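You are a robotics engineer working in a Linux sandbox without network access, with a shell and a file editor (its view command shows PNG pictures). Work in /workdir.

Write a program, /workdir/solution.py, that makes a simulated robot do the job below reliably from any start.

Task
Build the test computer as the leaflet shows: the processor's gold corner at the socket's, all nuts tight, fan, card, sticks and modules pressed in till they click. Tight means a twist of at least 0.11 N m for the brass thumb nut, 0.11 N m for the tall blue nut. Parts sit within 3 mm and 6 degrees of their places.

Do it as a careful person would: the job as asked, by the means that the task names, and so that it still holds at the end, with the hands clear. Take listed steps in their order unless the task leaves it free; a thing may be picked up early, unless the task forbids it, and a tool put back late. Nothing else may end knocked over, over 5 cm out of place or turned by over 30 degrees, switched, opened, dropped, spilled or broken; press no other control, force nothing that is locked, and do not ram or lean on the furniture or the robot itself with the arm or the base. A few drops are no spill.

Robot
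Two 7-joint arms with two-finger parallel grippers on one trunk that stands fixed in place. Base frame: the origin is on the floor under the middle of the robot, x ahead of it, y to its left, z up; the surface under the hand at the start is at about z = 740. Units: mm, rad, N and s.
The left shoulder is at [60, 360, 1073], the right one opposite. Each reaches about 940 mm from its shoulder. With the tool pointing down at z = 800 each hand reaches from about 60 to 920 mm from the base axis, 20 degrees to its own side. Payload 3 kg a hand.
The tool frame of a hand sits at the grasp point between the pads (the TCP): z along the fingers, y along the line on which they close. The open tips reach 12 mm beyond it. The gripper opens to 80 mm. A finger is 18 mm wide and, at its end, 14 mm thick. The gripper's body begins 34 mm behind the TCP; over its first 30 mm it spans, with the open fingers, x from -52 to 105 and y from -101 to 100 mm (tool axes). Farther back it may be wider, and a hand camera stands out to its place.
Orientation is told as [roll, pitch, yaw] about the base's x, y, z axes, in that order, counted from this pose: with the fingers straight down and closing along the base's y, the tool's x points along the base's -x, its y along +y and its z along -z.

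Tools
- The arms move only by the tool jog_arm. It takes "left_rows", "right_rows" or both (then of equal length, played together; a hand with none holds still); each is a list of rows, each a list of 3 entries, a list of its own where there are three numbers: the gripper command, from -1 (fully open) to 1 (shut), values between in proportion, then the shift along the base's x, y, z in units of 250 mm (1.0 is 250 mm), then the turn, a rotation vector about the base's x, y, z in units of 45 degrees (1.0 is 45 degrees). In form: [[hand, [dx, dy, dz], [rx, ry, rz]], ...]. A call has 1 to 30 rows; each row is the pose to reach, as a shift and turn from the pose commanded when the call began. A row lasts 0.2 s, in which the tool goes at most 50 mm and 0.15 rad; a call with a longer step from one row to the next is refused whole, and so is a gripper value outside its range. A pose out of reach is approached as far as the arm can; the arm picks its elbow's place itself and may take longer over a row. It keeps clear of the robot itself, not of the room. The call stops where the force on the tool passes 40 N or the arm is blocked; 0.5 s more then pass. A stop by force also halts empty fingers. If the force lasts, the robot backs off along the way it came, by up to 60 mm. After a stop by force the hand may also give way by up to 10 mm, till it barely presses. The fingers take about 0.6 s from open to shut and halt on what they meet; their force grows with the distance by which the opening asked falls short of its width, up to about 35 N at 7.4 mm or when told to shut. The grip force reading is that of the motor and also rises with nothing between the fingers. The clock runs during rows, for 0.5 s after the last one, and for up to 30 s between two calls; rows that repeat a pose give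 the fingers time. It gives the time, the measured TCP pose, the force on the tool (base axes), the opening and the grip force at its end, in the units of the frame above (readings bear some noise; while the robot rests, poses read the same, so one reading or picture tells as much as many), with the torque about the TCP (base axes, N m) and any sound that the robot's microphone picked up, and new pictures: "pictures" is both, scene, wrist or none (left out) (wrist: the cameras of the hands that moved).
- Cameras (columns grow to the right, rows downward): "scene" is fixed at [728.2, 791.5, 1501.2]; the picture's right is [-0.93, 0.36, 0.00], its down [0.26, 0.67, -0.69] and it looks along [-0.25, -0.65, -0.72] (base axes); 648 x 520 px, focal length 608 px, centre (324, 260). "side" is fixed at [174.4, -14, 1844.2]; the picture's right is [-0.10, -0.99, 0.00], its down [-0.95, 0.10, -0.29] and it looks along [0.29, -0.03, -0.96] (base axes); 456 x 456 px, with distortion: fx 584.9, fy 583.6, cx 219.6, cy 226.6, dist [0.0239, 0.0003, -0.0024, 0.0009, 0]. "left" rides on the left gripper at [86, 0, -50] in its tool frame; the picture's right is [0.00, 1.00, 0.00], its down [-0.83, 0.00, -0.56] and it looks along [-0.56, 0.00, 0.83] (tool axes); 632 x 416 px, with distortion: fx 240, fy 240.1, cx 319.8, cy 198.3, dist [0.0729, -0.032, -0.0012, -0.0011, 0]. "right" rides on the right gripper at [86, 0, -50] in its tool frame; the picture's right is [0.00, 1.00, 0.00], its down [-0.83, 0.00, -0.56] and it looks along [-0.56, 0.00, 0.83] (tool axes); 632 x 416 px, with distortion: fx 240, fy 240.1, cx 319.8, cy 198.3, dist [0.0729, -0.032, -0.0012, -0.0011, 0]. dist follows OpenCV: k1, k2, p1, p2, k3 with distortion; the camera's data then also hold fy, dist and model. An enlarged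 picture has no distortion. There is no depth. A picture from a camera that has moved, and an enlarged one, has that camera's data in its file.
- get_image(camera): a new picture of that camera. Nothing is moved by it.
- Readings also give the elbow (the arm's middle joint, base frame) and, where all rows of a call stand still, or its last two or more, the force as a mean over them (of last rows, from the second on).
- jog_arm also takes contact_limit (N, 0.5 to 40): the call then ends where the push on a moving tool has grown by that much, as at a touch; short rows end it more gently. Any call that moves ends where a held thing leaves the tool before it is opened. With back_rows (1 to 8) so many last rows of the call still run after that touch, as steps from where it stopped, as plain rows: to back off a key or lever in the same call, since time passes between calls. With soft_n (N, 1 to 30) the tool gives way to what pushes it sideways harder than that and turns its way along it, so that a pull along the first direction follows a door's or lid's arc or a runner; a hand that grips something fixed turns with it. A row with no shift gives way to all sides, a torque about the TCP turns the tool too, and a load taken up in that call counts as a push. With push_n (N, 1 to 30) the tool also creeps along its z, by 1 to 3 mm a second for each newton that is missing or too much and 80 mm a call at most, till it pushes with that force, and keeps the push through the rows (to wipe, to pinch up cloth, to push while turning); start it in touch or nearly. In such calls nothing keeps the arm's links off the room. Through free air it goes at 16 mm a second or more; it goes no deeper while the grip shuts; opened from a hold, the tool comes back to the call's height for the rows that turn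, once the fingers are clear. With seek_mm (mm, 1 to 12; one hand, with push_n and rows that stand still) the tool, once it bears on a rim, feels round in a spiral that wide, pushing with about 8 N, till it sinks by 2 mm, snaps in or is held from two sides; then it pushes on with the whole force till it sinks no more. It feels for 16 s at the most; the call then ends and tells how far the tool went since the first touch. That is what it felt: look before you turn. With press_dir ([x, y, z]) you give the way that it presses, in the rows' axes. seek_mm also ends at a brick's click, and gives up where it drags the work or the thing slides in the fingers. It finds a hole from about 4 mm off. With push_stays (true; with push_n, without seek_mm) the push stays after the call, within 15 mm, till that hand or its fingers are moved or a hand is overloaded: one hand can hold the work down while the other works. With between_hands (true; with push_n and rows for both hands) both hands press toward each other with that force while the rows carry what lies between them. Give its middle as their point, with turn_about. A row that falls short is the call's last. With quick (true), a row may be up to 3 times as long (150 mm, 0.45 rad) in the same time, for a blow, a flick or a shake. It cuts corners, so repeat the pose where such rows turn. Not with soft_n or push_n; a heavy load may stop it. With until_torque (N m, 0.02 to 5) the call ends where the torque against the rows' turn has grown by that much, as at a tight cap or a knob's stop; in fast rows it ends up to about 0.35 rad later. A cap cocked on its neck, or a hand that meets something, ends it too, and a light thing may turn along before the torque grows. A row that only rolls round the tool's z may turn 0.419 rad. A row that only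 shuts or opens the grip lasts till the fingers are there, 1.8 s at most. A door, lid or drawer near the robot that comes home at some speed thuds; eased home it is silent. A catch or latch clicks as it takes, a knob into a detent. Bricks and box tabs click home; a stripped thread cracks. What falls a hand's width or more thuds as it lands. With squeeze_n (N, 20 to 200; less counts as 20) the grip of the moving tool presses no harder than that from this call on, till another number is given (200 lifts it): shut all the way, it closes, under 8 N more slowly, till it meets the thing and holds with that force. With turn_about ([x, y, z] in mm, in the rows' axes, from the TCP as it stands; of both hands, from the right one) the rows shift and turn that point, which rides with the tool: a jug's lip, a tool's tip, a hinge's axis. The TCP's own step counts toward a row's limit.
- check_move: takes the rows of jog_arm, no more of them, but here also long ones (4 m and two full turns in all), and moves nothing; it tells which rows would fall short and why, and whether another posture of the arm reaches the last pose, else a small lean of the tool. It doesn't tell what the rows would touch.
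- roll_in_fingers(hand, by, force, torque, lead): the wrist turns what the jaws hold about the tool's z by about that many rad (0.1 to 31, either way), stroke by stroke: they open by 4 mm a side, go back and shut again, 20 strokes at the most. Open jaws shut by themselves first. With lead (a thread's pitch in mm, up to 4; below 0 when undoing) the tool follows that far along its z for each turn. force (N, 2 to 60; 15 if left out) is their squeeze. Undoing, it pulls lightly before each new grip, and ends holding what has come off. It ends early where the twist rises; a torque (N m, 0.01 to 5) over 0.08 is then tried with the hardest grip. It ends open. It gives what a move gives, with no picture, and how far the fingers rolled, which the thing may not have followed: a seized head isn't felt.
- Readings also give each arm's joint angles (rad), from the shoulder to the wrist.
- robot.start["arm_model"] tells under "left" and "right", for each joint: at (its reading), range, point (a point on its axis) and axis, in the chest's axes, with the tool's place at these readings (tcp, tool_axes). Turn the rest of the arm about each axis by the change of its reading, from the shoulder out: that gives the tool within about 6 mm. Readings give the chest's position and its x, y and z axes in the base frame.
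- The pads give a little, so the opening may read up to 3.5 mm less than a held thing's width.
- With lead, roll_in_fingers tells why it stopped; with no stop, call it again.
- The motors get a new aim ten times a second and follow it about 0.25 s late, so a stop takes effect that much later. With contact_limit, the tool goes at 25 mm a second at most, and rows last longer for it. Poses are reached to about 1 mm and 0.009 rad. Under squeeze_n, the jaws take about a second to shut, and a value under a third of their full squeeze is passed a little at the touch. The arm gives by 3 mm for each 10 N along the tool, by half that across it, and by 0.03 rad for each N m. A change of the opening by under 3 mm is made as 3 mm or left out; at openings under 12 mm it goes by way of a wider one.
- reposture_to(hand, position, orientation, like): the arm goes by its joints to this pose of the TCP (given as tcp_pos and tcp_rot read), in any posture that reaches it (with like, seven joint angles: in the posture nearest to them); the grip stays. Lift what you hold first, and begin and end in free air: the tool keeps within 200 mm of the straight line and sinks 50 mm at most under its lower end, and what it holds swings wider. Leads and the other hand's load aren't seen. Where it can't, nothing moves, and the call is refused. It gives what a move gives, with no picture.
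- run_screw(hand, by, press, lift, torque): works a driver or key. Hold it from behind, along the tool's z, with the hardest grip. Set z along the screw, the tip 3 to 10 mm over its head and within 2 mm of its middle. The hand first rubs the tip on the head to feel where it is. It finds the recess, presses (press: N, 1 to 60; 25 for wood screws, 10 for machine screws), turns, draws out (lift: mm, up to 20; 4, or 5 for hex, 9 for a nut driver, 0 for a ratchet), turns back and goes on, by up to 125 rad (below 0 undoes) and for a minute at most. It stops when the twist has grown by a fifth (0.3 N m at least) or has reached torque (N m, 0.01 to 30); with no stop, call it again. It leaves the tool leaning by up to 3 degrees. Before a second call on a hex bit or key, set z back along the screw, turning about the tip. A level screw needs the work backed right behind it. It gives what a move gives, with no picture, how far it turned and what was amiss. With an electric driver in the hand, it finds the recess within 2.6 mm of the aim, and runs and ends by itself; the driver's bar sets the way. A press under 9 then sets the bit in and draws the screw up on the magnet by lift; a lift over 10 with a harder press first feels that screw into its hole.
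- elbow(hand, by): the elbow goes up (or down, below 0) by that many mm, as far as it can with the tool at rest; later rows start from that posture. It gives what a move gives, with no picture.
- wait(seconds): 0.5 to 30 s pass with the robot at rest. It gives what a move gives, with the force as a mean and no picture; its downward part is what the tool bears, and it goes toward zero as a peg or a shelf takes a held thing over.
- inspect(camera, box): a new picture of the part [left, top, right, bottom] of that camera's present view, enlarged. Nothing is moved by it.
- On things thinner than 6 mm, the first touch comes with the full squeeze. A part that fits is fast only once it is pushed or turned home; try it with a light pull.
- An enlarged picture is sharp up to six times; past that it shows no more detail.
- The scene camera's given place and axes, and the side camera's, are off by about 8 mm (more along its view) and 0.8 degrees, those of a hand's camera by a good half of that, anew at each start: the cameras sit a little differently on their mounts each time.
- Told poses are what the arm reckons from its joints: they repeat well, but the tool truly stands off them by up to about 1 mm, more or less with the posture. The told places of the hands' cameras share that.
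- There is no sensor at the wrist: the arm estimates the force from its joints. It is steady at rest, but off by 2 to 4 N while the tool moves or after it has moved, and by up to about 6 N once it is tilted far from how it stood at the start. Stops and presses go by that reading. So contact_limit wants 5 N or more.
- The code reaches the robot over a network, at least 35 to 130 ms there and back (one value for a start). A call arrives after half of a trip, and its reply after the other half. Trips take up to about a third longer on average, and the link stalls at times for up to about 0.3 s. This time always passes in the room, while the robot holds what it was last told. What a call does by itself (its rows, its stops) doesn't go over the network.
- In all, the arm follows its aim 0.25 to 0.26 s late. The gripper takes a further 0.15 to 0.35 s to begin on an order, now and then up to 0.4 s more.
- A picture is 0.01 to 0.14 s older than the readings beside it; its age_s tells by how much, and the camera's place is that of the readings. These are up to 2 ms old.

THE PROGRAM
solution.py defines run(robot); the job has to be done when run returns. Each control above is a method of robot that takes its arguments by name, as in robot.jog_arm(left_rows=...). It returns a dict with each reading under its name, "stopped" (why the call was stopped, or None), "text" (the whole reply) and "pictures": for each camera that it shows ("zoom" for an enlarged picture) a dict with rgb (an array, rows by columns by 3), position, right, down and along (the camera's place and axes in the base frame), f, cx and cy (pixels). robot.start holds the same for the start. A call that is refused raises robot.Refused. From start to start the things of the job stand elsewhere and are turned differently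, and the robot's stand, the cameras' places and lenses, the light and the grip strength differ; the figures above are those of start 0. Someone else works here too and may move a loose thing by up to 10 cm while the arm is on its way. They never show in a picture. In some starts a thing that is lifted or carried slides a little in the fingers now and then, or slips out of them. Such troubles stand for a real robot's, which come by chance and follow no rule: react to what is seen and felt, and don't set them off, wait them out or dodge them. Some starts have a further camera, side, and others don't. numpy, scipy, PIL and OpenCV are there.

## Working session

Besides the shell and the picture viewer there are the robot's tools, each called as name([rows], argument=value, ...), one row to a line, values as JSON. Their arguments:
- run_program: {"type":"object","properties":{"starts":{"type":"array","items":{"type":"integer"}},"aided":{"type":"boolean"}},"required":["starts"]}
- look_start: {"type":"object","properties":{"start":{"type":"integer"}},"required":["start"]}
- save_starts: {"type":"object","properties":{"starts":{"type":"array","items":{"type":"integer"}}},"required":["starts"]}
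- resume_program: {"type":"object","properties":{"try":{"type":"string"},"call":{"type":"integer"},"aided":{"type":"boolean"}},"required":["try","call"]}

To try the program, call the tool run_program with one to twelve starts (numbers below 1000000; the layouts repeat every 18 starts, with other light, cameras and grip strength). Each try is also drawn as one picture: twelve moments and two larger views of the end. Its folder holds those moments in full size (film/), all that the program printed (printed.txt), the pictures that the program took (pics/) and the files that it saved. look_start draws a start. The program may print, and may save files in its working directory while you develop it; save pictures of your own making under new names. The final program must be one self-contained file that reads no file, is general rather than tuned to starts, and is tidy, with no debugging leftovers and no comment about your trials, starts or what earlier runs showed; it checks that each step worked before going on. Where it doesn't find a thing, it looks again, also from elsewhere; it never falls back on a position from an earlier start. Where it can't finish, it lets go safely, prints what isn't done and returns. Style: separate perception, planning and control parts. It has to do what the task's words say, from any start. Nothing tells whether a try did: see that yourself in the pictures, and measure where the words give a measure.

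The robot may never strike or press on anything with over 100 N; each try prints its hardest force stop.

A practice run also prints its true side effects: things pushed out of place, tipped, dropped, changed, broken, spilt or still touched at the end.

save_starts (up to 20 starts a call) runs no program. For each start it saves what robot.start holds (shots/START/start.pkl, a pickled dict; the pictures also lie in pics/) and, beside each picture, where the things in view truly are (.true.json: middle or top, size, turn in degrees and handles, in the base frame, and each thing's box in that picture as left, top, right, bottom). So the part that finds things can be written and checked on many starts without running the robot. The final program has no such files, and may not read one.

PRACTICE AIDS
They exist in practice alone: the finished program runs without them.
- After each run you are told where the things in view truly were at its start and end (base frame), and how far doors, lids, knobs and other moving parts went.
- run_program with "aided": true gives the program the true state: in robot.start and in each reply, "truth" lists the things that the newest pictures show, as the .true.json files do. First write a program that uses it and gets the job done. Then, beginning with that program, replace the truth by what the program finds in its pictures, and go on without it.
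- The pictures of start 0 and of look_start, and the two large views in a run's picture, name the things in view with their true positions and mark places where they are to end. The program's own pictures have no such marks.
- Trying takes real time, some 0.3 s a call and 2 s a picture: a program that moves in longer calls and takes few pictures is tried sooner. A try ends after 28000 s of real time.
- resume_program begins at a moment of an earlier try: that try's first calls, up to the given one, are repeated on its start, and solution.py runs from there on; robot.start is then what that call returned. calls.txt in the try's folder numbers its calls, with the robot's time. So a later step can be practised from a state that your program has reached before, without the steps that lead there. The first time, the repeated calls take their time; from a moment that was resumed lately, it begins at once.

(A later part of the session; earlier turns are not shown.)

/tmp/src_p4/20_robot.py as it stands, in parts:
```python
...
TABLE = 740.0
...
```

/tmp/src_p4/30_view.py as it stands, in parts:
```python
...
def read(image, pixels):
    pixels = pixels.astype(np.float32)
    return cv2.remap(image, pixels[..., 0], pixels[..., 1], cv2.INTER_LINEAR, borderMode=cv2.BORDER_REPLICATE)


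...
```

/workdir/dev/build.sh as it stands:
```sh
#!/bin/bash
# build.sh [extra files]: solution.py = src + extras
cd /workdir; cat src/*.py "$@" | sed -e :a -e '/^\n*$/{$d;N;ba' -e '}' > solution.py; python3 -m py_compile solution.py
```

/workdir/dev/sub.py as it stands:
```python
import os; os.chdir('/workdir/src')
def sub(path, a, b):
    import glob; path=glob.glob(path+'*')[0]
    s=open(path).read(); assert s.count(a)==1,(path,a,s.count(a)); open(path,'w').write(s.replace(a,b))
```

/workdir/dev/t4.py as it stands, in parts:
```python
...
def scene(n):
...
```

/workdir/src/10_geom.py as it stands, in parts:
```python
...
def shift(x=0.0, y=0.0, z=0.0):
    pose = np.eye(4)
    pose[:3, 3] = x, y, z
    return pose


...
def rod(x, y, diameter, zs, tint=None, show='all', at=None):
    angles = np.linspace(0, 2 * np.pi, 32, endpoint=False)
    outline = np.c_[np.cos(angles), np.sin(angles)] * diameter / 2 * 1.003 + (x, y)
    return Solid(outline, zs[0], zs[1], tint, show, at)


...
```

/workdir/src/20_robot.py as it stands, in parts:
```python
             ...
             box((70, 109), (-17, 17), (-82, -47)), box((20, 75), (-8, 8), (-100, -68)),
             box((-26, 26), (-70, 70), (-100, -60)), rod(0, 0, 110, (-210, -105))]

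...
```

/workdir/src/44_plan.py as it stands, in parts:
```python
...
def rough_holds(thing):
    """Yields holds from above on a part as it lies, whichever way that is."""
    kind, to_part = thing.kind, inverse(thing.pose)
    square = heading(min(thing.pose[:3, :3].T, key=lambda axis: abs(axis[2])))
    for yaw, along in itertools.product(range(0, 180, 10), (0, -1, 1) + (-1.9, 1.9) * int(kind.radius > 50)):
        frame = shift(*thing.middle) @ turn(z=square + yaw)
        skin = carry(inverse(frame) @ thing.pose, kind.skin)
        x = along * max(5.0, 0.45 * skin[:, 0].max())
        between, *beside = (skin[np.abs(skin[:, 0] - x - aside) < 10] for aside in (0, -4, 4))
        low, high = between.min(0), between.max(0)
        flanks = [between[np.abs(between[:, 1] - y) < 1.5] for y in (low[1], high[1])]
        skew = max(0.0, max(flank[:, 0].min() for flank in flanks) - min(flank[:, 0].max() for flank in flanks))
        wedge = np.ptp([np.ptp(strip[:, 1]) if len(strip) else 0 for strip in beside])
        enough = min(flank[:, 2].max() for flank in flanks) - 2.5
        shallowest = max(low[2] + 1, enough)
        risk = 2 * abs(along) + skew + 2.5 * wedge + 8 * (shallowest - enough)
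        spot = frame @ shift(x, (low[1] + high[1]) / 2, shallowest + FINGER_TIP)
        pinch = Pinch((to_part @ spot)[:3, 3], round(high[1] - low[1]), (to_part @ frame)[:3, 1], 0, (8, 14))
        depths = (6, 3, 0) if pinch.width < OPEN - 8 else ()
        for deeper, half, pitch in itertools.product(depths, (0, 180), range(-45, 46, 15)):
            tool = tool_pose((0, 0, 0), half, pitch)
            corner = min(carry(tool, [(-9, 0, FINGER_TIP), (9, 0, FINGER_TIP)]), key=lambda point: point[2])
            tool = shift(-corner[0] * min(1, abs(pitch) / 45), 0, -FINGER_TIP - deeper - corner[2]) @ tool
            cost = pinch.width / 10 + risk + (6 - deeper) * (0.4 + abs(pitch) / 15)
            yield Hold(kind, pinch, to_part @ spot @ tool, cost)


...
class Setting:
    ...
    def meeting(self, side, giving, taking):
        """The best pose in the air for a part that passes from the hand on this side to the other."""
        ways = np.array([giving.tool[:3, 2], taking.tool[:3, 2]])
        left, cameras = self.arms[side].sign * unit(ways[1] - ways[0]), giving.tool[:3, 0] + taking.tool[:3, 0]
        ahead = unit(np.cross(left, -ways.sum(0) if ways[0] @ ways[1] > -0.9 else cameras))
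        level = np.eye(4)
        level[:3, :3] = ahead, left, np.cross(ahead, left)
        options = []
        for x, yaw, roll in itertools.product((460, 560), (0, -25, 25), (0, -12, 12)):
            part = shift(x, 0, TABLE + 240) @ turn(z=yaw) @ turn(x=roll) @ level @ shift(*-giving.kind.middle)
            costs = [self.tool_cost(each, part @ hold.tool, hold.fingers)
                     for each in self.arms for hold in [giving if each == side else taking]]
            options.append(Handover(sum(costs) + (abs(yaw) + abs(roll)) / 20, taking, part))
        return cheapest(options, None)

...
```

```bash
cd /workdir; cat > /tmp/e6.py <<'E'
exec(open('/workdir/dev/sub.py').read())
sub('20','rod(0, 0, 110, (-210, -105))]','rod(0, 0, 110, (-280, -105))]')
sub('44','''        options = []
        for x, yaw, roll in itertools.product((460, 560), (0, -25, 25), (0, -12, 12)):
            part = shift(x, 0, TABLE + 240)''','''        options, y = [], self.scene.tray[1, 3] + 330
        for x, yaw, roll in itertools.product((460, 560), (0, -25, 25), (0, -12, 12)):
            part = shift(x, y, TABLE + 240)''')
sub('44','''        skew = max(0.0, max(flank[:, 0].min() for flank in flanks) - min(flank[:, 0].max() for flank in flanks))
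''','''        offsets = np.max([flank.min(0) for flank in flanks], 0) - np.min([flank.max(0) for flank in flanks], 0)
        skew = np.maximum(offsets, 0) @ (1, 0, 0.6)
''')
sub('44','depths = (6, 3, 0) if','depths = (6, 4, 2, 0) if')
E
python3 /tmp/e6.py; dev/build.sh dev/hook.py dev/eA.py
```

```text
(no output)
```

resume_program(try="027_start112", call=206, aided=true)

```text
start 112: the program ran to its end; ended at 441 s after 67 calls; force stops 0; side effects: none; picture: runs/035_start112/film.png
truly, at the start (base frame, mm): small mainboard middle [658.0, 381.0, 772.0], turned 160.0 degrees; orange board spacer middle [674.0, 184.0, 747.0], turned 101.0 degrees; orange board spacer middle [560.0, 169.0, 747.0], turned 20.0 degrees; orange board spacer middle [482.0, 265.0, 747.0], turned -75.0 degrees; orange board spacer middle [807.0, 385.0, 747.0], turned -117.0 degrees; small processor middle [623.0, -160.0, 757.0], turned -90.0 degrees; heat sink middle [513.0, -330.0, 755.0], turned 109.0 degrees; brass thumb nut middle [601.0, 200.0, 747.0], turned -174.0 degrees; brass thumb nut middle [511.0, 39.0, 747.0], turned -104.0 degrees; brass thumb nut middle [499.0, 175.0, 747.0], turned -56.0 degrees; brass thumb nut middle [560.0, 98.0, 747.0], turned -101.0 degrees; tall blue nut middle [466.0, 41.0, 749.0], turned 121.0 degrees; tall blue nut middle [524.0, -103.0, 749.0], turned -9.0 degrees; white sink fan middle [622.0, -226.0, 752.0], turned -98.0 degrees; blue memory stick middle [767.0, -285.0, 762.0], turned -90.0 degrees; blue memory stick middle [725.0, -285.0, 762.0], turned -90.0 degrees
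truly, at the end (base frame, mm): small mainboard middle [675.0, 29.0, 798.0], turned -90.0 degrees; orange board spacer middle [598.0, -67.0, 775.0], turned 90.0 degrees; orange board spacer middle [751.0, -66.0, 775.0], turned -69.0 degrees; orange board spacer middle [599.0, 126.0, 775.0], turned -111.0 degrees; orange board spacer middle [751.0, 126.0, 775.0], turned -87.0 degrees; small processor middle [676.0, 10.0, 791.0], turned -90.0 degrees; heat sink middle [513.0, -330.0, 755.0], turned 109.0 degrees; brass thumb nut middle [601.0, 200.0, 747.0], turned -174.0 degrees; brass thumb nut middle [511.0, 39.0, 747.0], turned -104.0 degrees; brass thumb nut middle [499.0, 175.0, 747.0], turned -56.0 degrees; brass thumb nut middle [560.0, 98.0, 747.0], turned -101.0 degrees; tall blue nut middle [466.0, 41.0, 749.0], turned 121.0 degrees; tall blue nut middle [524.0, -103.0, 749.0], turned -9.0 degrees; white sink fan middle [622.0, -226.0, 752.0], turned -98.0 degrees; blue memory stick middle [767.0, -285.0, 762.0], turned -90.0 degrees; blue memory stick middle [725.0, -285.0, 762.0], turned -90.0 degrees
```

```bash
cd /workdir; echo '{}' > dev/cfg.json; dev/build.sh dev/hook.py; rm -rf /tmp/src_p5; cp -r src /tmp/src_p5; df -h /workdir | tail -1; du -sh runs
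```

```text
/dev/vda        252G  8.6G   73G  11% /
7.0G	runs
```

run_program(starts=[198,200,201,202,203,204,205,206,207,208,213,215])

```text
start 198: the program ran to its end; ended at 1668 s after 888 calls; force stops 1, the hardest at 40 N; side effects: none; picture: runs/036_start198/film.png
truly, at the start (base frame, mm): small mainboard middle [594.0, 415.0, 769.0], turned 40.0 degrees; orange board spacer middle [519.0, 255.0, 747.0], turned 14.0 degrees; orange board spacer middle [687.0, 189.0, 747.0], turned -91.0 degrees; orange board spacer middle [483.0, 198.0, 747.0], turned 45.0 degrees; small processor middle [573.0, -160.0, 757.0], turned -90.0 degrees; heat sink middle [474.0, -277.0, 755.0], turned -102.0 degrees; brass thumb nut middle [549.0, 182.0, 747.0], turned 173.0 degrees; brass thumb nut middle [439.0, 43.0, 747.0], turned -76.0 degrees; brass thumb nut middle [458.0, 105.0, 747.0], turned 125.0 degrees; brass thumb nut middle [499.0, 10.0, 747.0], turned 23.0 degrees; tall blue nut middle [430.0, -81.0, 749.0], turned -16.0 degrees; tall blue nut middle [448.0, -34.0, 749.0], turned -148.0 degrees; white sink fan middle [564.0, -283.0, 752.0], turned 117.0 degrees; blue memory stick middle [717.0, -285.0, 762.0], turned -90.0 degrees; blue memory stick middle [675.0, -285.0, 762.0], turned -90.0 degrees; green network card middle [675.0, -152.0, 776.0], turned -90.0 degrees
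truly, at the end (base frame, mm): small mainboard middle [621.0, 30.0, 797.0], turned -90.0 degrees; orange board spacer middle [697.0, 125.0, 775.0], turned 69.0 degrees; orange board spacer middle [544.0, 125.0, 775.0], turned -160.0 degrees; orange board spacer middle [697.0, -66.0, 775.0], turned -62.0 degrees; orange board spacer middle [545.0, -67.0, 775.0], turned 19.0 degrees; small processor middle [621.0, 12.0, 790.0], turned -90.0 degrees; heat sink middle [621.0, 12.0, 808.0], turned -90.0 degrees; brass thumb nut middle [697.0, 126.0, 791.0], turned 154.0 degrees; brass thumb nut middle [545.0, -66.0, 791.0], turned -147.0 degrees; brass thumb nut middle [697.0, -66.0, 791.0], turned -21.0 degrees; brass thumb nut middle [545.0, 126.0, 791.0], turned -82.0 degrees; tall blue nut middle [621.0, -38.0, 817.0], turned -80.0 degrees; tall blue nut middle [621.0, 62.0, 817.0], turned 2.0 degrees; white sink fan middle [621.0, 12.0, 827.0], turned -180.0 degrees; blue memory stick middle [575.0, 12.0, 803.0], turned -90.0 degrees; blue memory stick middle [667.0, 12.0, 803.0], turned -90.0 degrees
Trouble: the mainboard slipped out of the fingers.
Trouble: no spacer is to be seen.
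Trouble: the red module slipped out of the fingers.
The computer is built.

start 200: the program ran to its end; ended at 1632 s after 865 calls; force stops 0; side effects: none; picture: runs/036_start200/film.png
truly, at the start (base frame, mm): small mainboard middle [699.0, 326.0, 770.0], turned -81.0 degrees; orange board spacer middle [495.0, 168.0, 747.0], turned -155.0 degrees; orange board spacer middle [468.0, 384.0, 747.0], turned 166.0 degrees; orange board spacer middle [430.0, 31.0, 747.0], turned 138.0 degrees; orange board spacer middle [515.0, 222.0, 747.0], turned -162.0 degrees; small processor middle [574.0, -211.0, 757.0], turned -85.0 degrees; heat sink middle [464.0, -296.0, 755.0], turned 179.0 degrees; brass thumb nut middle [559.0, 161.0, 747.0], turned -106.0 degrees; brass thumb nut middle [485.0, 51.0, 747.0], turned -118.0 degrees; brass thumb nut middle [428.0, -22.0, 747.0], turned -108.0 degrees; brass thumb nut middle [484.0, 102.0, 747.0], turned -95.0 degrees; tall blue nut middle [499.0, -122.0, 749.0], turned -102.0 degrees; tall blue nut middle [482.0, -179.0, 749.0], turned 131.0 degrees; white sink fan middle [571.0, -314.0, 752.0], turned -86.0 degrees; blue memory stick middle [717.0, -335.0, 762.0], turned -90.0 degrees; blue memory stick middle [675.0, -335.0, 762.0], turned -90.0 degrees
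truly, at the end (base frame, mm): small mainboard middle [623.0, -21.0, 797.0], turned -89.0 degrees; orange board spacer middle [699.0, -116.0, 775.0], turned 115.0 degrees; orange board spacer middle [548.0, -118.0, 775.0], turned 60.0 degrees; orange board spacer middle [697.0, 75.0, 775.0], turned -147.0 degrees; orange board spacer middle [546.0, 73.0, 775.0], turned 167.0 degrees; small processor middle [623.0, -40.0, 790.0], turned -89.0 degrees; heat sink middle [623.0, -38.0, 808.0], turned -89.0 degrees; brass thumb nut middle [698.0, 75.0, 791.0], turned -88.0 degrees; brass thumb nut middle [546.0, 74.0, 791.0], turned 158.0 degrees; brass thumb nut middle [548.0, -118.0, 791.0], turned -150.0 degrees; brass thumb nut middle [700.0, -117.0, 791.0], turned -179.0 degrees; tall blue nut middle [624.0, -89.0, 817.0], turned 46.0 degrees; tall blue nut middle [623.0, 11.0, 817.0], turned -68.0 degrees; white sink fan middle [623.0, -38.0, 827.0], turned 1.0 degrees; blue memory stick middle [577.0, -40.0, 803.0], turned -89.0 degrees; blue memory stick middle [669.0, -38.0, 803.0], turned -89.0 degrees
Trouble: the fingers did not get the spacer.
Trouble: no spacer is to be seen.
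The computer is built.

start 201: the program ran to its end; ended at 1586 s after 800 calls; force stops 0; side effects: none; picture: runs/036_start201/film.png
truly, at the start (base frame, mm): small mainboard middle [484.0, 242.0, 771.0], turned -10.0 degrees; orange board spacer middle [677.0, 195.0, 747.0], turned 171.0 degrees; orange board spacer middle [553.0, 365.0, 747.0], turned -87.0 degrees; orange board spacer middle [407.0, 341.0, 747.0], turned -119.0 degrees; small processor middle [523.0, -210.0, 757.0], turned -90.0 degrees; heat sink middle [417.0, -283.0, 755.0], turned -41.0 degrees; brass thumb nut middle [443.0, 108.0, 747.0], turned -78.0 degrees; brass thumb nut middle [457.0, 69.0, 747.0], turned -96.0 degrees; brass thumb nut middle [409.0, 60.0, 747.0], turned -56.0 degrees; brass thumb nut middle [455.0, -9.0, 747.0], turned 113.0 degrees; tall blue nut middle [448.0, -56.0, 755.0], turned -68.0 degrees; tall blue nut middle [422.0, -146.0, 749.0], turned 171.0 degrees; white sink fan middle [520.0, -300.0, 752.0], turned -90.0 degrees; blue memory stick middle [667.0, -335.0, 762.0], turned -90.0 degrees; blue memory stick middle [625.0, -335.0, 762.0], turned -90.0 degrees; green network card middle [625.0, -202.0, 776.0], turned -90.0 degrees
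truly, at the end (base frame, mm): small mainboard middle [569.0, -21.0, 797.0], turned -89.0 degrees; orange board spacer middle [644.0, 77.0, 775.0], turned 170.0 degrees; orange board spacer middle [646.0, -116.0, 775.0], turned 4.0 degrees; orange board spacer middle [492.0, 74.0, 775.0], turned 169.0 degrees; orange board spacer middle [494.0, -118.0, 775.0], turned 166.0 degrees; small processor middle [569.0, -39.0, 790.0], turned -89.0 degrees; heat sink middle [570.0, -40.0, 808.0], turned 91.0 degrees; brass thumb nut middle [644.0, 76.0, 791.0], turned -157.0 degrees; brass thumb nut middle [492.0, 74.0, 791.0], turned 161.0 degrees; brass thumb nut middle [646.0, -116.0, 791.0], turned 172.0 degrees; brass thumb nut middle [494.0, -118.0, 791.0], turned 160.0 degrees; tall blue nut middle [568.0, 11.0, 817.0], turned -141.0 degrees; tall blue nut middle [570.0, -89.0, 817.0], turned -97.0 degrees; white sink fan middle [570.0, -40.0, 827.0], turned 1.0 degrees; blue memory stick middle [615.0, -38.0, 803.0], turned -89.0 degrees; blue memory stick middle [523.0, -40.0, 803.0], turned -89.0 degrees
Trouble: the memory stick is not in its place.
The computer is built.

start 202: the program ran to its end; ended at 1508 s after 791 calls; force stops 0; side effects: none; picture: runs/036_start202/film.png
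truly, at the start (base frame, mm): small mainboard middle [658.0, 381.0, 772.0], turned 160.0 degrees; orange board spacer middle [674.0, 184.0, 747.0], turned 101.0 degrees; orange board spacer middle [560.0, 170.0, 747.0], turned 20.0 degrees; orange board spacer middle [482.0, 265.0, 747.0], turned -75.0 degrees; orange board spacer middle [807.0, 385.0, 747.0], turned -117.0 degrees; small processor middle [623.0, -160.0, 757.0], turned -90.0 degrees; heat sink middle [513.0, -330.0, 755.0], turned 109.0 degrees; brass thumb nut middle [601.0, 200.0, 747.0], turned -174.0 degrees; brass thumb nut middle [511.0, 40.0, 747.0], turned -104.0 degrees; brass thumb nut middle [499.0, 175.0, 747.0], turned -56.0 degrees; brass thumb nut middle [560.0, 98.0, 747.0], turned -101.0 degrees; tall blue nut middle [466.0, 41.0, 749.0], turned 121.0 degrees; tall blue nut middle [524.0, -103.0, 749.0], turned -9.0 degrees; white sink fan middle [622.0, -226.0, 752.0], turned -98.0 degrees; blue memory stick middle [767.0, -285.0, 762.0], turned -90.0 degrees; blue memory stick middle [725.0, -285.0, 762.0], turned -90.0 degrees
truly, at the end (base frame, mm): small mainboard middle [673.0, 31.0, 797.0], turned -90.0 degrees; orange board spacer middle [597.0, -65.0, 775.0], turned 86.0 degrees; orange board spacer middle [749.0, -66.0, 775.0], turned -37.0 degrees; orange board spacer middle [598.0, 128.0, 775.0], turned -121.0 degrees; orange board spacer middle [750.0, 127.0, 775.0], turned -117.0 degrees; small processor middle [673.0, 13.0, 790.0], turned -91.0 degrees; heat sink middle [674.0, 13.0, 808.0], turned 90.0 degrees; brass thumb nut middle [750.0, 126.0, 791.0], turned 161.0 degrees; brass thumb nut middle [749.0, -66.0, 791.0], turned -112.0 degrees; brass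 thumb nut middle [598.0, 127.0, 791.0], turned -80.0 degrees; brass thumb nut middle [597.0, -65.0, 791.0], turned 142.0 degrees; tall blue nut middle [673.0, -37.0, 817.0], turned 51.0 degrees; tall blue nut middle [674.0, 63.0, 817.0], turned 37.0 degrees; white sink fan middle [674.0, 13.0, 827.0], turned 0.0 degrees; blue memory stick middle [719.0, 12.0, 803.0], turned -90.0 degrees; blue memory stick middle [627.0, 13.0, 803.0], turned -90.0 degrees
Trouble: the mainboard slipped out of the fingers.
Trouble: the memory stick slipped out of the fingers.
Trouble: the purple module slipped out of the fingers.
The computer is built.

start 203: the program ran to its end; ended at 1485 s after 734 calls; force stops 0; side effects: none; picture: runs/036_start203/film.png
truly, at the start (base frame, mm): small mainboard middle [582.0, 303.0, 768.0], turned -161.0 degrees; orange board spacer middle [637.0, 204.0, 747.0], turned -93.0 degrees; orange board spacer middle [557.0, 412.0, 747.0], turned -145.0 degrees; orange board spacer middle [524.0, 385.0, 747.0], turned 165.0 degrees; orange board spacer middle [610.0, 451.0, 747.0], turned -9.0 degrees; small processor middle [623.0, -160.0, 757.0], turned -90.0 degrees; heat sink middle [510.0, -237.0, 755.0], turned 11.0 degrees; brass thumb nut middle [471.0, 164.0, 747.0], turned 177.0 degrees; brass thumb nut middle [466.0, 128.0, 747.0], turned -54.0 degrees; brass thumb nut middle [519.0, 82.0, 747.0], turned 77.0 degrees; brass thumb nut middle [535.0, 15.0, 747.0], turned -90.0 degrees; tall blue nut middle [502.0, -46.0, 749.0], turned 39.0 degrees; tall blue nut middle [510.0, -99.0, 749.0], turned 34.0 degrees; white sink fan middle [620.0, -250.0, 752.0], turned -90.0 degrees; blue memory stick middle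 [767.0, -285.0, 762.0], turned -90.0 degrees; blue memory stick middle [725.0, -285.0, 762.0], turned -90.0 degrees
truly, at the end (base frame, mm): small mainboard middle [677.0, 31.0, 797.0], turned -90.0 degrees; orange board spacer middle [753.0, 126.0, 775.0], turned -77.0 degrees; orange board spacer middle [601.0, -65.0, 775.0], turned 169.0 degrees; orange board spacer middle [601.0, 127.0, 775.0], turned 151.0 degrees; orange board spacer middle [752.0, -65.0, 775.0], turned 81.0 degrees; small processor middle [677.0, 13.0, 790.0], turned -90.0 degrees; heat sink middle [677.0, 12.0, 808.0], turned 90.0 degrees; brass thumb nut middle [601.0, 127.0, 791.0], turned 151.0 degrees; brass thumb nut middle [600.0, -65.0, 791.0], turned -89.0 degrees; brass thumb nut middle [752.0, -65.0, 791.0], turned -46.0 degrees; brass thumb nut middle [753.0, 127.0, 791.0], turned 1.0 degrees; tall blue nut middle [677.0, 63.0, 817.0], turned 38.0 degrees; tall blue nut middle [677.0, -37.0, 817.0], turned 37.0 degrees; white sink fan middle [677.0, 12.0, 827.0], turned 0.0 degrees; blue memory stick middle [631.0, 13.0, 803.0], turned -90.0 degrees; blue memory stick middle [723.0, 13.0, 803.0], turned -90.0 degrees
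The computer is built.

start 204: the program ran to its end; ended at 1509 s after 738 calls; force stops 0; side effects: none; picture: runs/036_start204/film.png
truly, at the start (base frame, mm): small mainboard middle [454.0, 246.0, 765.0], turned 89.0 degrees; orange board spacer middle [568.0, 76.0, 747.0], turned 127.0 degrees; orange board spacer middle [404.0, 114.0, 747.0], turned 77.0 degrees; orange board spacer middle [669.0, 200.0, 747.0], turned -137.0 degrees; orange board spacer middle [383.0, 6.0, 747.0], turned -43.0 degrees; small processor middle [523.0, -260.0, 757.0], turned -90.0 degrees; heat sink middle [408.0, -328.0, 755.0], turned 125.0 degrees; brass thumb nut middle [504.0, 94.0, 747.0], turned 163.0 degrees; brass thumb nut middle [457.0, 48.0, 747.0], turned -26.0 degrees; brass thumb nut middle [446.0, -36.0, 747.0], turned -86.0 degrees; brass thumb nut middle [415.0, 43.0, 747.0], turned -1.0 degrees; tall blue nut middle [451.0, -181.0, 749.0], turned -45.0 degrees; tall blue nut middle [365.0, -121.0, 749.0], turned 76.0 degrees; white sink fan middle [524.0, -376.0, 752.0], turned -93.0 degrees; blue memory stick middle [667.0, -385.0, 762.0], turned -90.0 degrees; blue memory stick middle [625.0, -385.0, 762.0], turned -90.0 degrees
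truly, at the end (base frame, mm): small mainboard middle [575.0, -71.0, 797.0], turned -90.0 degrees; orange board spacer middle [650.0, -167.0, 775.0], turned 52.0 degrees; orange board spacer middle [499.0, 26.0, 775.0], turned 76.0 degrees; orange board spacer middle [651.0, 25.0, 775.0], turned -121.0 degrees; orange board spacer middle [498.0, -166.0, 775.0], turned -104.0 degrees; small processor middle [574.0, -88.0, 790.0], turned -90.0 degrees; heat sink middle [574.0, -89.0, 808.0], turned -90.0 degrees; brass thumb nut middle [651.0, 25.0, 791.0], turned 178.0 degrees; brass thumb nut middle [649.0, -167.0, 791.0], turned -151.0 degrees; brass thumb nut middle [497.0, -166.0, 791.0], turned -34.0 degrees; brass thumb nut middle [499.0, 26.0, 791.0], turned 7.0 degrees; tall blue nut middle [574.0, -139.0, 817.0], turned 1.0 degrees; tall blue nut middle [575.0, -39.0, 817.0], turned 21.0 degrees; white sink fan middle [574.0, -89.0, 827.0], turned -91.0 degrees; blue memory stick middle [620.0, -89.0, 803.0], turned -90.0 degrees; blue memory stick middle [528.0, -88.0, 803.0], turned -90.0 degrees
Trouble: the network card is not in its place.
The computer is built.

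start 205: the program ran to its end; ended at 1483 s after 744 calls; force stops 0; side effects: none; picture: runs/036_start205/film.png
truly, at the start (base frame, mm): small mainboard middle [517.0, 312.0, 768.0], turned -110.0 degrees; orange board spacer middle [399.0, 89.0, 747.0], turned -153.0 degrees; orange board spacer middle [693.0, 225.0, 747.0], turned -109.0 degrees; orange board spacer middle [546.0, 96.0, 747.0], turned -30.0 degrees; small processor middle [528.0, -259.0, 757.0], turned -84.0 degrees; heat sink middle [411.0, -292.0, 755.0], turned -85.0 degrees; brass thumb nut middle [389.0, -23.0, 747.0], turned 42.0 degrees; brass thumb nut middle [392.0, 23.0, 747.0], turned -103.0 degrees; brass thumb nut middle [449.0, 27.0, 747.0], turned -25.0 degrees; brass thumb nut middle [417.0, -87.0, 747.0], turned -72.0 degrees; tall blue nut middle [462.0, -149.0, 749.0], turned 35.0 degrees; tall blue nut middle [404.0, -156.0, 749.0], turned 90.0 degrees; white sink fan middle [495.0, -368.0, 752.0], turned 77.0 degrees; blue memory stick middle [667.0, -385.0, 762.0], turned -90.0 degrees; blue memory stick middle [625.0, -385.0, 762.0], turned -90.0 degrees; green network card middle [625.0, -252.0, 776.0], turned -90.0 degrees
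truly, at the end (base frame, mm): small mainboard middle [575.0, -71.0, 797.0], turned -90.0 degrees; orange board spacer middle [499.0, 25.0, 775.0], turned -168.0 degrees; orange board spacer middle [651.0, 24.0, 775.0], turned -50.0 degrees; orange board spacer middle [497.0, -167.0, 775.0], turned 161.0 degrees; orange board spacer middle [649.0, -168.0, 775.0], turned -74.0 degrees; small processor middle [574.0, -89.0, 790.0], turned -91.0 degrees; heat sink middle [575.0, -88.0, 808.0], turned -91.0 degrees; brass thumb nut middle [497.0, -166.0, 791.0], turned 47.0 degrees; brass thumb nut middle [499.0, 26.0, 791.0], turned -103.0 degrees; brass thumb nut middle [649.0, -168.0, 791.0], turned -138.0 degrees; brass thumb nut middle [651.0, 24.0, 791.0], turned -5.0 degrees; tall blue nut middle [575.0, -39.0, 817.0], turned 19.0 degrees; tall blue nut middle [574.0, -139.0, 817.0], turned 19.0 degrees; white sink fan middle [575.0, -88.0, 827.0], turned 180.0 degrees; blue memory stick middle [621.0, -89.0, 803.0], turned -90.0 degrees; blue memory stick middle [529.0, -88.0, 803.0], turned -90.0 degrees
The computer is built.

start 206: the program ran to its end; ended at 1817 s after 918 calls; force stops 0; side effects: none; picture: runs/036_start206/film.png
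truly, at the start (base frame, mm): small mainboard middle [738.0, 298.0, 772.0], turned 93.0 degrees; orange board spacer middle [593.0, 97.0, 747.0], turned 107.0 degrees; orange board spacer middle [541.0, 351.0, 747.0], turned -45.0 degrees; orange board spacer middle [549.0, -62.0, 747.0], turned 51.0 degrees; small processor middle [674.0, -213.0, 757.0], turned -89.0 degrees; heat sink middle [574.0, -272.0, 755.0], turned 89.0 degrees; brass thumb nut middle [567.0, 227.0, 747.0], turned 164.0 degrees; brass thumb nut middle [524.0, 73.0, 747.0], turned -57.0 degrees; brass thumb nut middle [582.0, -121.0, 747.0], turned -98.0 degrees; brass thumb nut middle [599.0, -71.0, 747.0], turned 39.0 degrees; tall blue nut middle [538.0, -131.0, 749.0], turned -118.0 degrees; tall blue nut middle [598.0, -181.0, 749.0], turned 18.0 degrees; white sink fan middle [665.0, -309.0, 752.0], turned -88.0 degrees; blue memory stick middle [817.0, -335.0, 762.0], turned -90.0 degrees; blue memory stick middle [775.0, -335.0, 762.0], turned -90.0 degrees; green network card middle [775.0, -202.0, 776.0], turned -90.0 degrees
truly, at the end (base frame, mm): small mainboard middle [722.0, -18.0, 797.0], turned -92.0 degrees; orange board spacer middle [643.0, -113.0, 775.0], turned 146.0 degrees; orange board spacer middle [795.0, -116.0, 775.0], turned -15.0 degrees; orange board spacer middle [648.0, 79.0, 775.0], turned -91.0 degrees; orange board spacer middle [800.0, 76.0, 775.0], turned 124.0 degrees; small processor middle [721.0, -36.0, 790.0], turned -92.0 degrees; heat sink middle [721.0, -37.0, 808.0], turned 88.0 degrees; brass thumb nut middle [648.0, 80.0, 791.0], turned 123.0 degrees; brass thumb nut middle [800.0, 76.0, 791.0], turned 70.0 degrees; brass thumb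 nut middle [795.0, -116.0, 791.0], turned -139.0 degrees; brass thumb nut middle [643.0, -112.0, 791.0], turned 163.0 degrees; tall blue nut middle [720.0, -86.0, 817.0], turned -169.0 degrees; tall blue nut middle [723.0, 14.0, 817.0], turned 50.0 degrees; white sink fan middle [721.0, -37.0, 827.0], turned -91.0 degrees; blue memory stick middle [675.0, -34.0, 803.0], turned -92.0 degrees; blue memory stick middle [767.0, -37.0, 803.0], turned -92.0 degrees
Trouble: the brass nut slipped out of the fingers.
Trouble: the brass nut slipped out of the fingers.
Trouble: the fan slipped out of the fingers.
Trouble: the memory stick slipped out of the fingers.
Trouble: the yellow module slipped out of the fingers.
The computer is built.

start 207: the program ran to its end; ended at 1546 s after 769 calls; force stops 0; side effects: none; picture: runs/036_start207/film.png
truly, at the start (base frame, mm): small mainboard middle [581.0, 295.0, 772.0], turned -154.0 degrees; orange board spacer middle [459.0, 115.0, 747.0], turned 20.0 degrees; orange board spacer middle [525.0, 176.0, 747.0], turned 105.0 degrees; orange board spacer middle [534.0, 126.0, 747.0], turned 18.0 degrees; small processor middle [575.0, -260.0, 757.0], turned -88.0 degrees; heat sink middle [468.0, -356.0, 755.0], turned 79.0 degrees; brass thumb nut middle [480.0, 39.0, 747.0], turned -42.0 degrees; brass thumb nut middle [471.0, -85.0, 747.0], turned -22.0 degrees; brass thumb nut middle [526.0, 83.0, 747.0], turned -105.0 degrees; brass thumb nut middle [494.0, -26.0, 747.0], turned -169.0 degrees; tall blue nut middle [460.0, -129.0, 749.0], turned 179.0 degrees; tall blue nut middle [474.0, -216.0, 749.0], turned -159.0 degrees; white sink fan middle [571.0, -326.0, 752.0], turned -93.0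 degrees; blue memory stick middle [717.0, -385.0, 762.0], turned -90.0 degrees; blue memory stick middle [675.0, -385.0, 762.0], turned -90.0 degrees; green network card middle [675.0, -252.0, 776.0], turned -90.0 degrees
truly, at the end (base frame, mm): small mainboard middle [623.0, -74.0, 797.0], turned -90.0 degrees; orange board spacer middle [546.0, -169.0, 775.0], turned -8.0 degrees; orange board spacer middle [698.0, -170.0, 775.0], turned -54.0 degrees; orange board spacer middle [547.0, 24.0, 775.0], turned 30.0 degrees; orange board spacer middle [699.0, 23.0, 775.0], turned -14.0 degrees; small processor middle [623.0, -92.0, 790.0], turned -90.0 degrees; heat sink middle [623.0, -92.0, 808.0], turned 90.0 degrees; brass thumb nut middle [698.0, -170.0, 791.0], turned -146.0 degrees; brass thumb nut middle [546.0, -169.0, 791.0], turned -25.0 degrees; brass thumb nut middle [699.0, 22.0, 791.0], turned -94.0 degrees; brass thumb nut middle [547.0, 23.0, 791.0], turned 80.0 degrees; tall blue nut middle [623.0, -42.0, 817.0], turned -55.0 degrees; tall blue nut middle [622.0, -142.0, 817.0], turned -54.0 degrees; white sink fan middle [623.0, -92.0, 827.0], turned 0.0 degrees; blue memory stick middle [577.0, -91.0, 803.0], turned -90.0 degrees; blue memory stick middle [669.0, -92.0, 803.0], turned -90.0 degrees
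The computer is built.

start 208: the program ran to its end; ended at 1622 s after 759 calls; force stops 0; side effects: none; picture: runs/036_start208/film.png
truly, at the start (base frame, mm): small mainboard middle [740.0, 210.0, 772.0], turned -2.0 degrees; orange board spacer middle [597.0, 26.0, 747.0], turned 100.0 degrees; orange board spacer middle [626.0, 264.0, 747.0], turned -132.0 degrees; orange board spacer middle [611.0, 70.0, 747.0], turned -154.0 degrees; orange board spacer middle [553.0, -62.0, 747.0], turned 94.0 degrees; small processor middle [673.0, -310.0, 757.0], turned -90.0 degrees; heat sink middle [558.0, -426.0, 755.0], turned 90.0 degrees; brass thumb nut middle [683.0, 43.0, 747.0], turned -144.0 degrees; brass thumb nut middle [546.0, -130.0, 747.0], turned 20.0 degrees; brass thumb nut middle [602.0, -32.0, 747.0], turned -5.0 degrees; brass thumb nut middle [590.0, -177.0, 747.0], turned 93.0 degrees; tall blue nut middle [538.0, -187.0, 749.0], turned 66.0 degrees; tall blue nut middle [587.0, -312.0, 749.0], turned -8.0 degrees; white sink fan middle [671.0, -378.0, 752.0], turned -90.0 degrees; blue memory stick middle [817.0, -435.0, 762.0], turned -90.0 degrees; blue memory stick middle [775.0, -435.0, 762.0], turned -90.0 degrees
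truly, at the end (base frame, mm): small mainboard middle [725.0, -119.0, 797.0], turned -90.0 degrees; orange board spacer middle [799.0, -216.0, 775.0], turned 24.0 degrees; orange board spacer middle [647.0, -215.0, 775.0], turned -177.0 degrees; orange board spacer middle [801.0, -25.0, 775.0], turned 130.0 degrees; orange board spacer middle [649.0, -24.0, 775.0], turned 109.0 degrees; small processor middle [725.0, -137.0, 790.0], turned -90.0 degrees; heat sink middle [726.0, -138.0, 808.0], turned 89.0 degrees; brass thumb nut middle [801.0, -25.0, 791.0], turned 111.0 degrees; brass thumb nut middle [649.0, -23.0, 791.0], turned 20.0 degrees; brass thumb nut middle [800.0, -217.0, 791.0], turned -141.0 degrees; brass thumb nut middle [648.0, -215.0, 791.0], turned 109.0 degrees; tall blue nut middle [725.0, -87.0, 817.0], turned 91.0 degrees; tall blue nut middle [725.0, -187.0, 817.0], turned -82.0 degrees; white sink fan middle [726.0, -138.0, 827.0], turned -1.0 degrees; blue memory stick middle [679.0, -137.0, 803.0], turned -90.0 degrees; blue memory stick middle [771.0, -138.0, 803.0], turned -90.0 degrees
The computer is built.

start 213: the program ran to its end; ended at 1496 s after 772 calls; force stops 0; side effects: none; picture: runs/036_start213/film.png
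truly, at the start (base frame, mm): small mainboard middle [536.0, 302.0, 768.0], turned -101.0 degrees; orange board spacer middle [552.0, 213.0, 747.0], turned -83.0 degrees; orange board spacer middle [752.0, 157.0, 747.0], turned 110.0 degrees; orange board spacer middle [705.0, 131.0, 747.0], turned 149.0 degrees; small processor middle [623.0, -210.0, 757.0], turned -90.0 degrees; heat sink middle [510.0, -349.0, 755.0], turned 92.0 degrees; brass thumb nut middle [558.0, -40.0, 747.0], turned 71.0 degrees; brass thumb nut middle [631.0, 136.0, 747.0], turned 21.0 degrees; brass thumb nut middle [492.0, 58.0, 747.0], turned 66.0 degrees; brass thumb nut middle [510.0, 1.0, 747.0], turned 180.0 degrees; tall blue nut middle [555.0, 29.0, 755.0], turned -61.0 degrees; tall blue nut middle [498.0, -75.0, 749.0], turned -1.0 degrees; white sink fan middle [604.0, -310.0, 752.0], turned 51.0 degrees; blue memory stick middle [767.0, -335.0, 762.0], turned -90.0 degrees; blue memory stick middle [725.0, -335.0, 762.0], turned -90.0 degrees; green network card middle [725.0, -202.0, 776.0], turned -90.0 degrees
truly, at the end (base frame, mm): small mainboard middle [676.0, -21.0, 797.0], turned -90.0 degrees; orange board spacer middle [600.0, -118.0, 775.0], turned -14.0 degrees; orange board spacer middle [751.0, -117.0, 775.0], turned 156.0 degrees; orange board spacer middle [749.0, 75.0, 775.0], turned -161.0 degrees; small processor middle [675.0, -40.0, 790.0], turned -89.0 degrees; heat sink middle [676.0, -40.0, 808.0], turned 91.0 degrees; brass thumb nut middle [600.0, -118.0, 791.0], turned 111.0 degrees; brass thumb nut middle [750.0, 75.0, 791.0], turned -8.0 degrees; brass thumb nut middle [752.0, -117.0, 791.0], turned 3.0 degrees; brass thumb nut middle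 [598.0, 74.0, 791.0], turned -145.0 degrees; tall blue nut middle [675.0, 11.0, 817.0], turned -29.0 degrees; tall blue nut middle [676.0, -89.0, 817.0], turned 28.0 degrees; white sink fan middle [676.0, -40.0, 827.0], turned 91.0 degrees; blue memory stick middle [722.0, -39.0, 803.0], turned -90.0 degrees; blue memory stick middle [630.0, -40.0, 803.0], turned -90.0 degrees; green network card middle [675.0, 52.0, 817.0], turned -90.0 degrees
Trouble: the spacer is not where it was.
The computer is built.

start 215: the program ran to its end; ended at 1204 s after 671 calls; force stops 0; side effects: none; picture: runs/036_start215/film.png
truly, at the start (base frame, mm): small mainboard middle [617.0, 428.0, 768.0], turned 145.0 degrees; orange board spacer middle [642.0, 190.0, 747.0], turned -166.0 degrees; orange board spacer middle [476.0, 325.0, 747.0], turned 133.0 degrees; orange board spacer middle [552.0, 347.0, 747.0], turned 119.0 degrees; orange board spacer middle [559.0, 169.0, 747.0], turned -64.0 degrees; small processor middle [623.0, -160.0, 757.0], turned -90.0 degrees; heat sink middle [521.0, -254.0, 755.0], turned 100.0 degrees; brass thumb nut middle [499.0, 208.0, 747.0], turned 101.0 degrees; brass thumb nut middle [490.0, 87.0, 747.0], turned 169.0 degrees; brass thumb nut middle [495.0, -54.0, 747.0], turned -23.0 degrees; brass thumb nut middle [554.0, 93.0, 747.0], turned -55.0 degrees; tall blue nut middle [547.0, -29.0, 749.0], turned 113.0 degrees; tall blue nut middle [496.0, -149.0, 749.0], turned -131.0 degrees; white sink fan middle [612.0, -265.0, 752.0], turned -87.0 degrees; blue memory stick middle [767.0, -285.0, 762.0], turned -90.0 degrees; blue memory stick middle [725.0, -285.0, 762.0], turned -90.0 degrees
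truly, at the end (base frame, mm): small mainboard middle [623.0, 431.0, 767.0], turned 132.0 degrees; orange board spacer middle [507.0, 139.0, 747.0], turned 172.0 degrees; orange board spacer middle [708.0, -73.0, 782.0], turned -150.0 degrees; orange board spacer middle [749.0, 113.0, 776.0], turned 1.0 degrees; orange board spacer middle [468.0, 29.0, 746.0], turned 55.0 degrees; small processor middle [623.0, -160.0, 757.0], turned -90.0 degrees; heat sink middle [521.0, -254.0, 755.0], turned 100.0 degrees; brass thumb nut middle [499.0, 208.0, 747.0], turned 101.0 degrees; brass thumb nut middle [490.0, 87.0, 747.0], turned 169.0 degrees; brass thumb nut middle [495.0, -54.0, 747.0], turned -23.0 degrees; brass thumb nut middle [554.0, 93.0, 747.0], turned -55.0 degrees; tall blue nut middle [544.0, -31.0, 749.0], turned -160.0 degrees; tall blue nut middle [496.0, -149.0, 749.0], turned -131.0 degrees; white sink fan middle [612.0, -265.0, 752.0], turned -87.0 degrees; blue memory stick middle [767.0, -285.0, 762.0], turned -90.0 degrees; blue memory stick middle [725.0, -285.0, 762.0], turned -90.0 degrees
Trouble: the spacer is not where it was.
Trouble: the build is not where it was.
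Trouble: the build is not where it was.
Trouble: the build is not where it was.
Trouble: the build is not where it was.
Trouble: the spacer is not in its place.
Trouble: the mainboard met something on its way down.
Trouble: the mainboard is not where it was.
Trouble: the build is not where it was.
Trouble: the build is not where it was.
Trouble: the build is not where it was.
Trouble: the build is not where it was.
Stopped: the spacer does not get to its place.
Not done: spacer, spacer, mainboard, brass nut, brass nut, brass nut, brass nut, processor, heat sink, blue nut, blue nut, fan, memory stick, memory stick, network card, red module, purple module, yellow module
```

```bash
cd /workdir; cat dev/lg.sh; wc -l runs/036_start215/log.txt; cat runs/036_start215/printed.txt | head -60; ls runs/036_start215 runs/036_start215/states | head -60
```

```text
#!/bin/bash
# lg.sh RUN_start from to [width]
awk -F'[][]' -v a=$2 -v b=$3 '$2>=a && $2<=b' /workdir/runs/$1/log.txt | sed -e 's/ T [-0-9. ]* w / w /' | grep -v '] ==' | sed -e 's/ E [-0-9]* [0-9]* / /' -e 's/stops so far[^|]*//' | cut -c1-${4:-150}
595 runs/036_start215/log.txt
Trouble: the spacer is not where it was.
Trouble: the build is not where it was.
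Trouble: the build is not where it was.
Trouble: the build is not where it was.
Trouble: the build is not where it was.
Trouble: the spacer is not in its place.
Trouble: the mainboard met something on its way down.
Trouble: the mainboard is not where it was.
Trouble: the build is not where it was.
Trouble: the build is not where it was.
Trouble: the build is not where it was.
Trouble: the build is not where it was.
Stopped: the spacer does not get to its place.
Not done: spacer, spacer, mainboard, brass nut, brass nut, brass nut, brass nut, processor, heat sink, blue nut, blue nut, fan, memory stick, memory stick, network card, red module, purple module, yellow module
runs/036_start215:
calls.txt
end.pkl
film
film.png
log.txt
pics
printed.txt
solution.py
states
views

runs/036_start215/states:
0094.pkl
0107.pkl
0116.pkl
0125.pkl
0153.pkl
0177.pkl
0198.pkl
0216.pkl
0242.pkl
0268.pkl
0298.pkl
0323.pkl
0347.pkl
0356.pkl
0366.pkl
0379.pkl
0392.pkl
0402.pkl
0412.pkl
0437.pkl
0447.pkl
0456.pkl
0468.pkl
0477.pkl
0501.pkl
0510.pkl
0520.pkl
0530.pkl
0548.pkl
0574.pkl
0600.pkl
0626.pkl
0644.pkl
```

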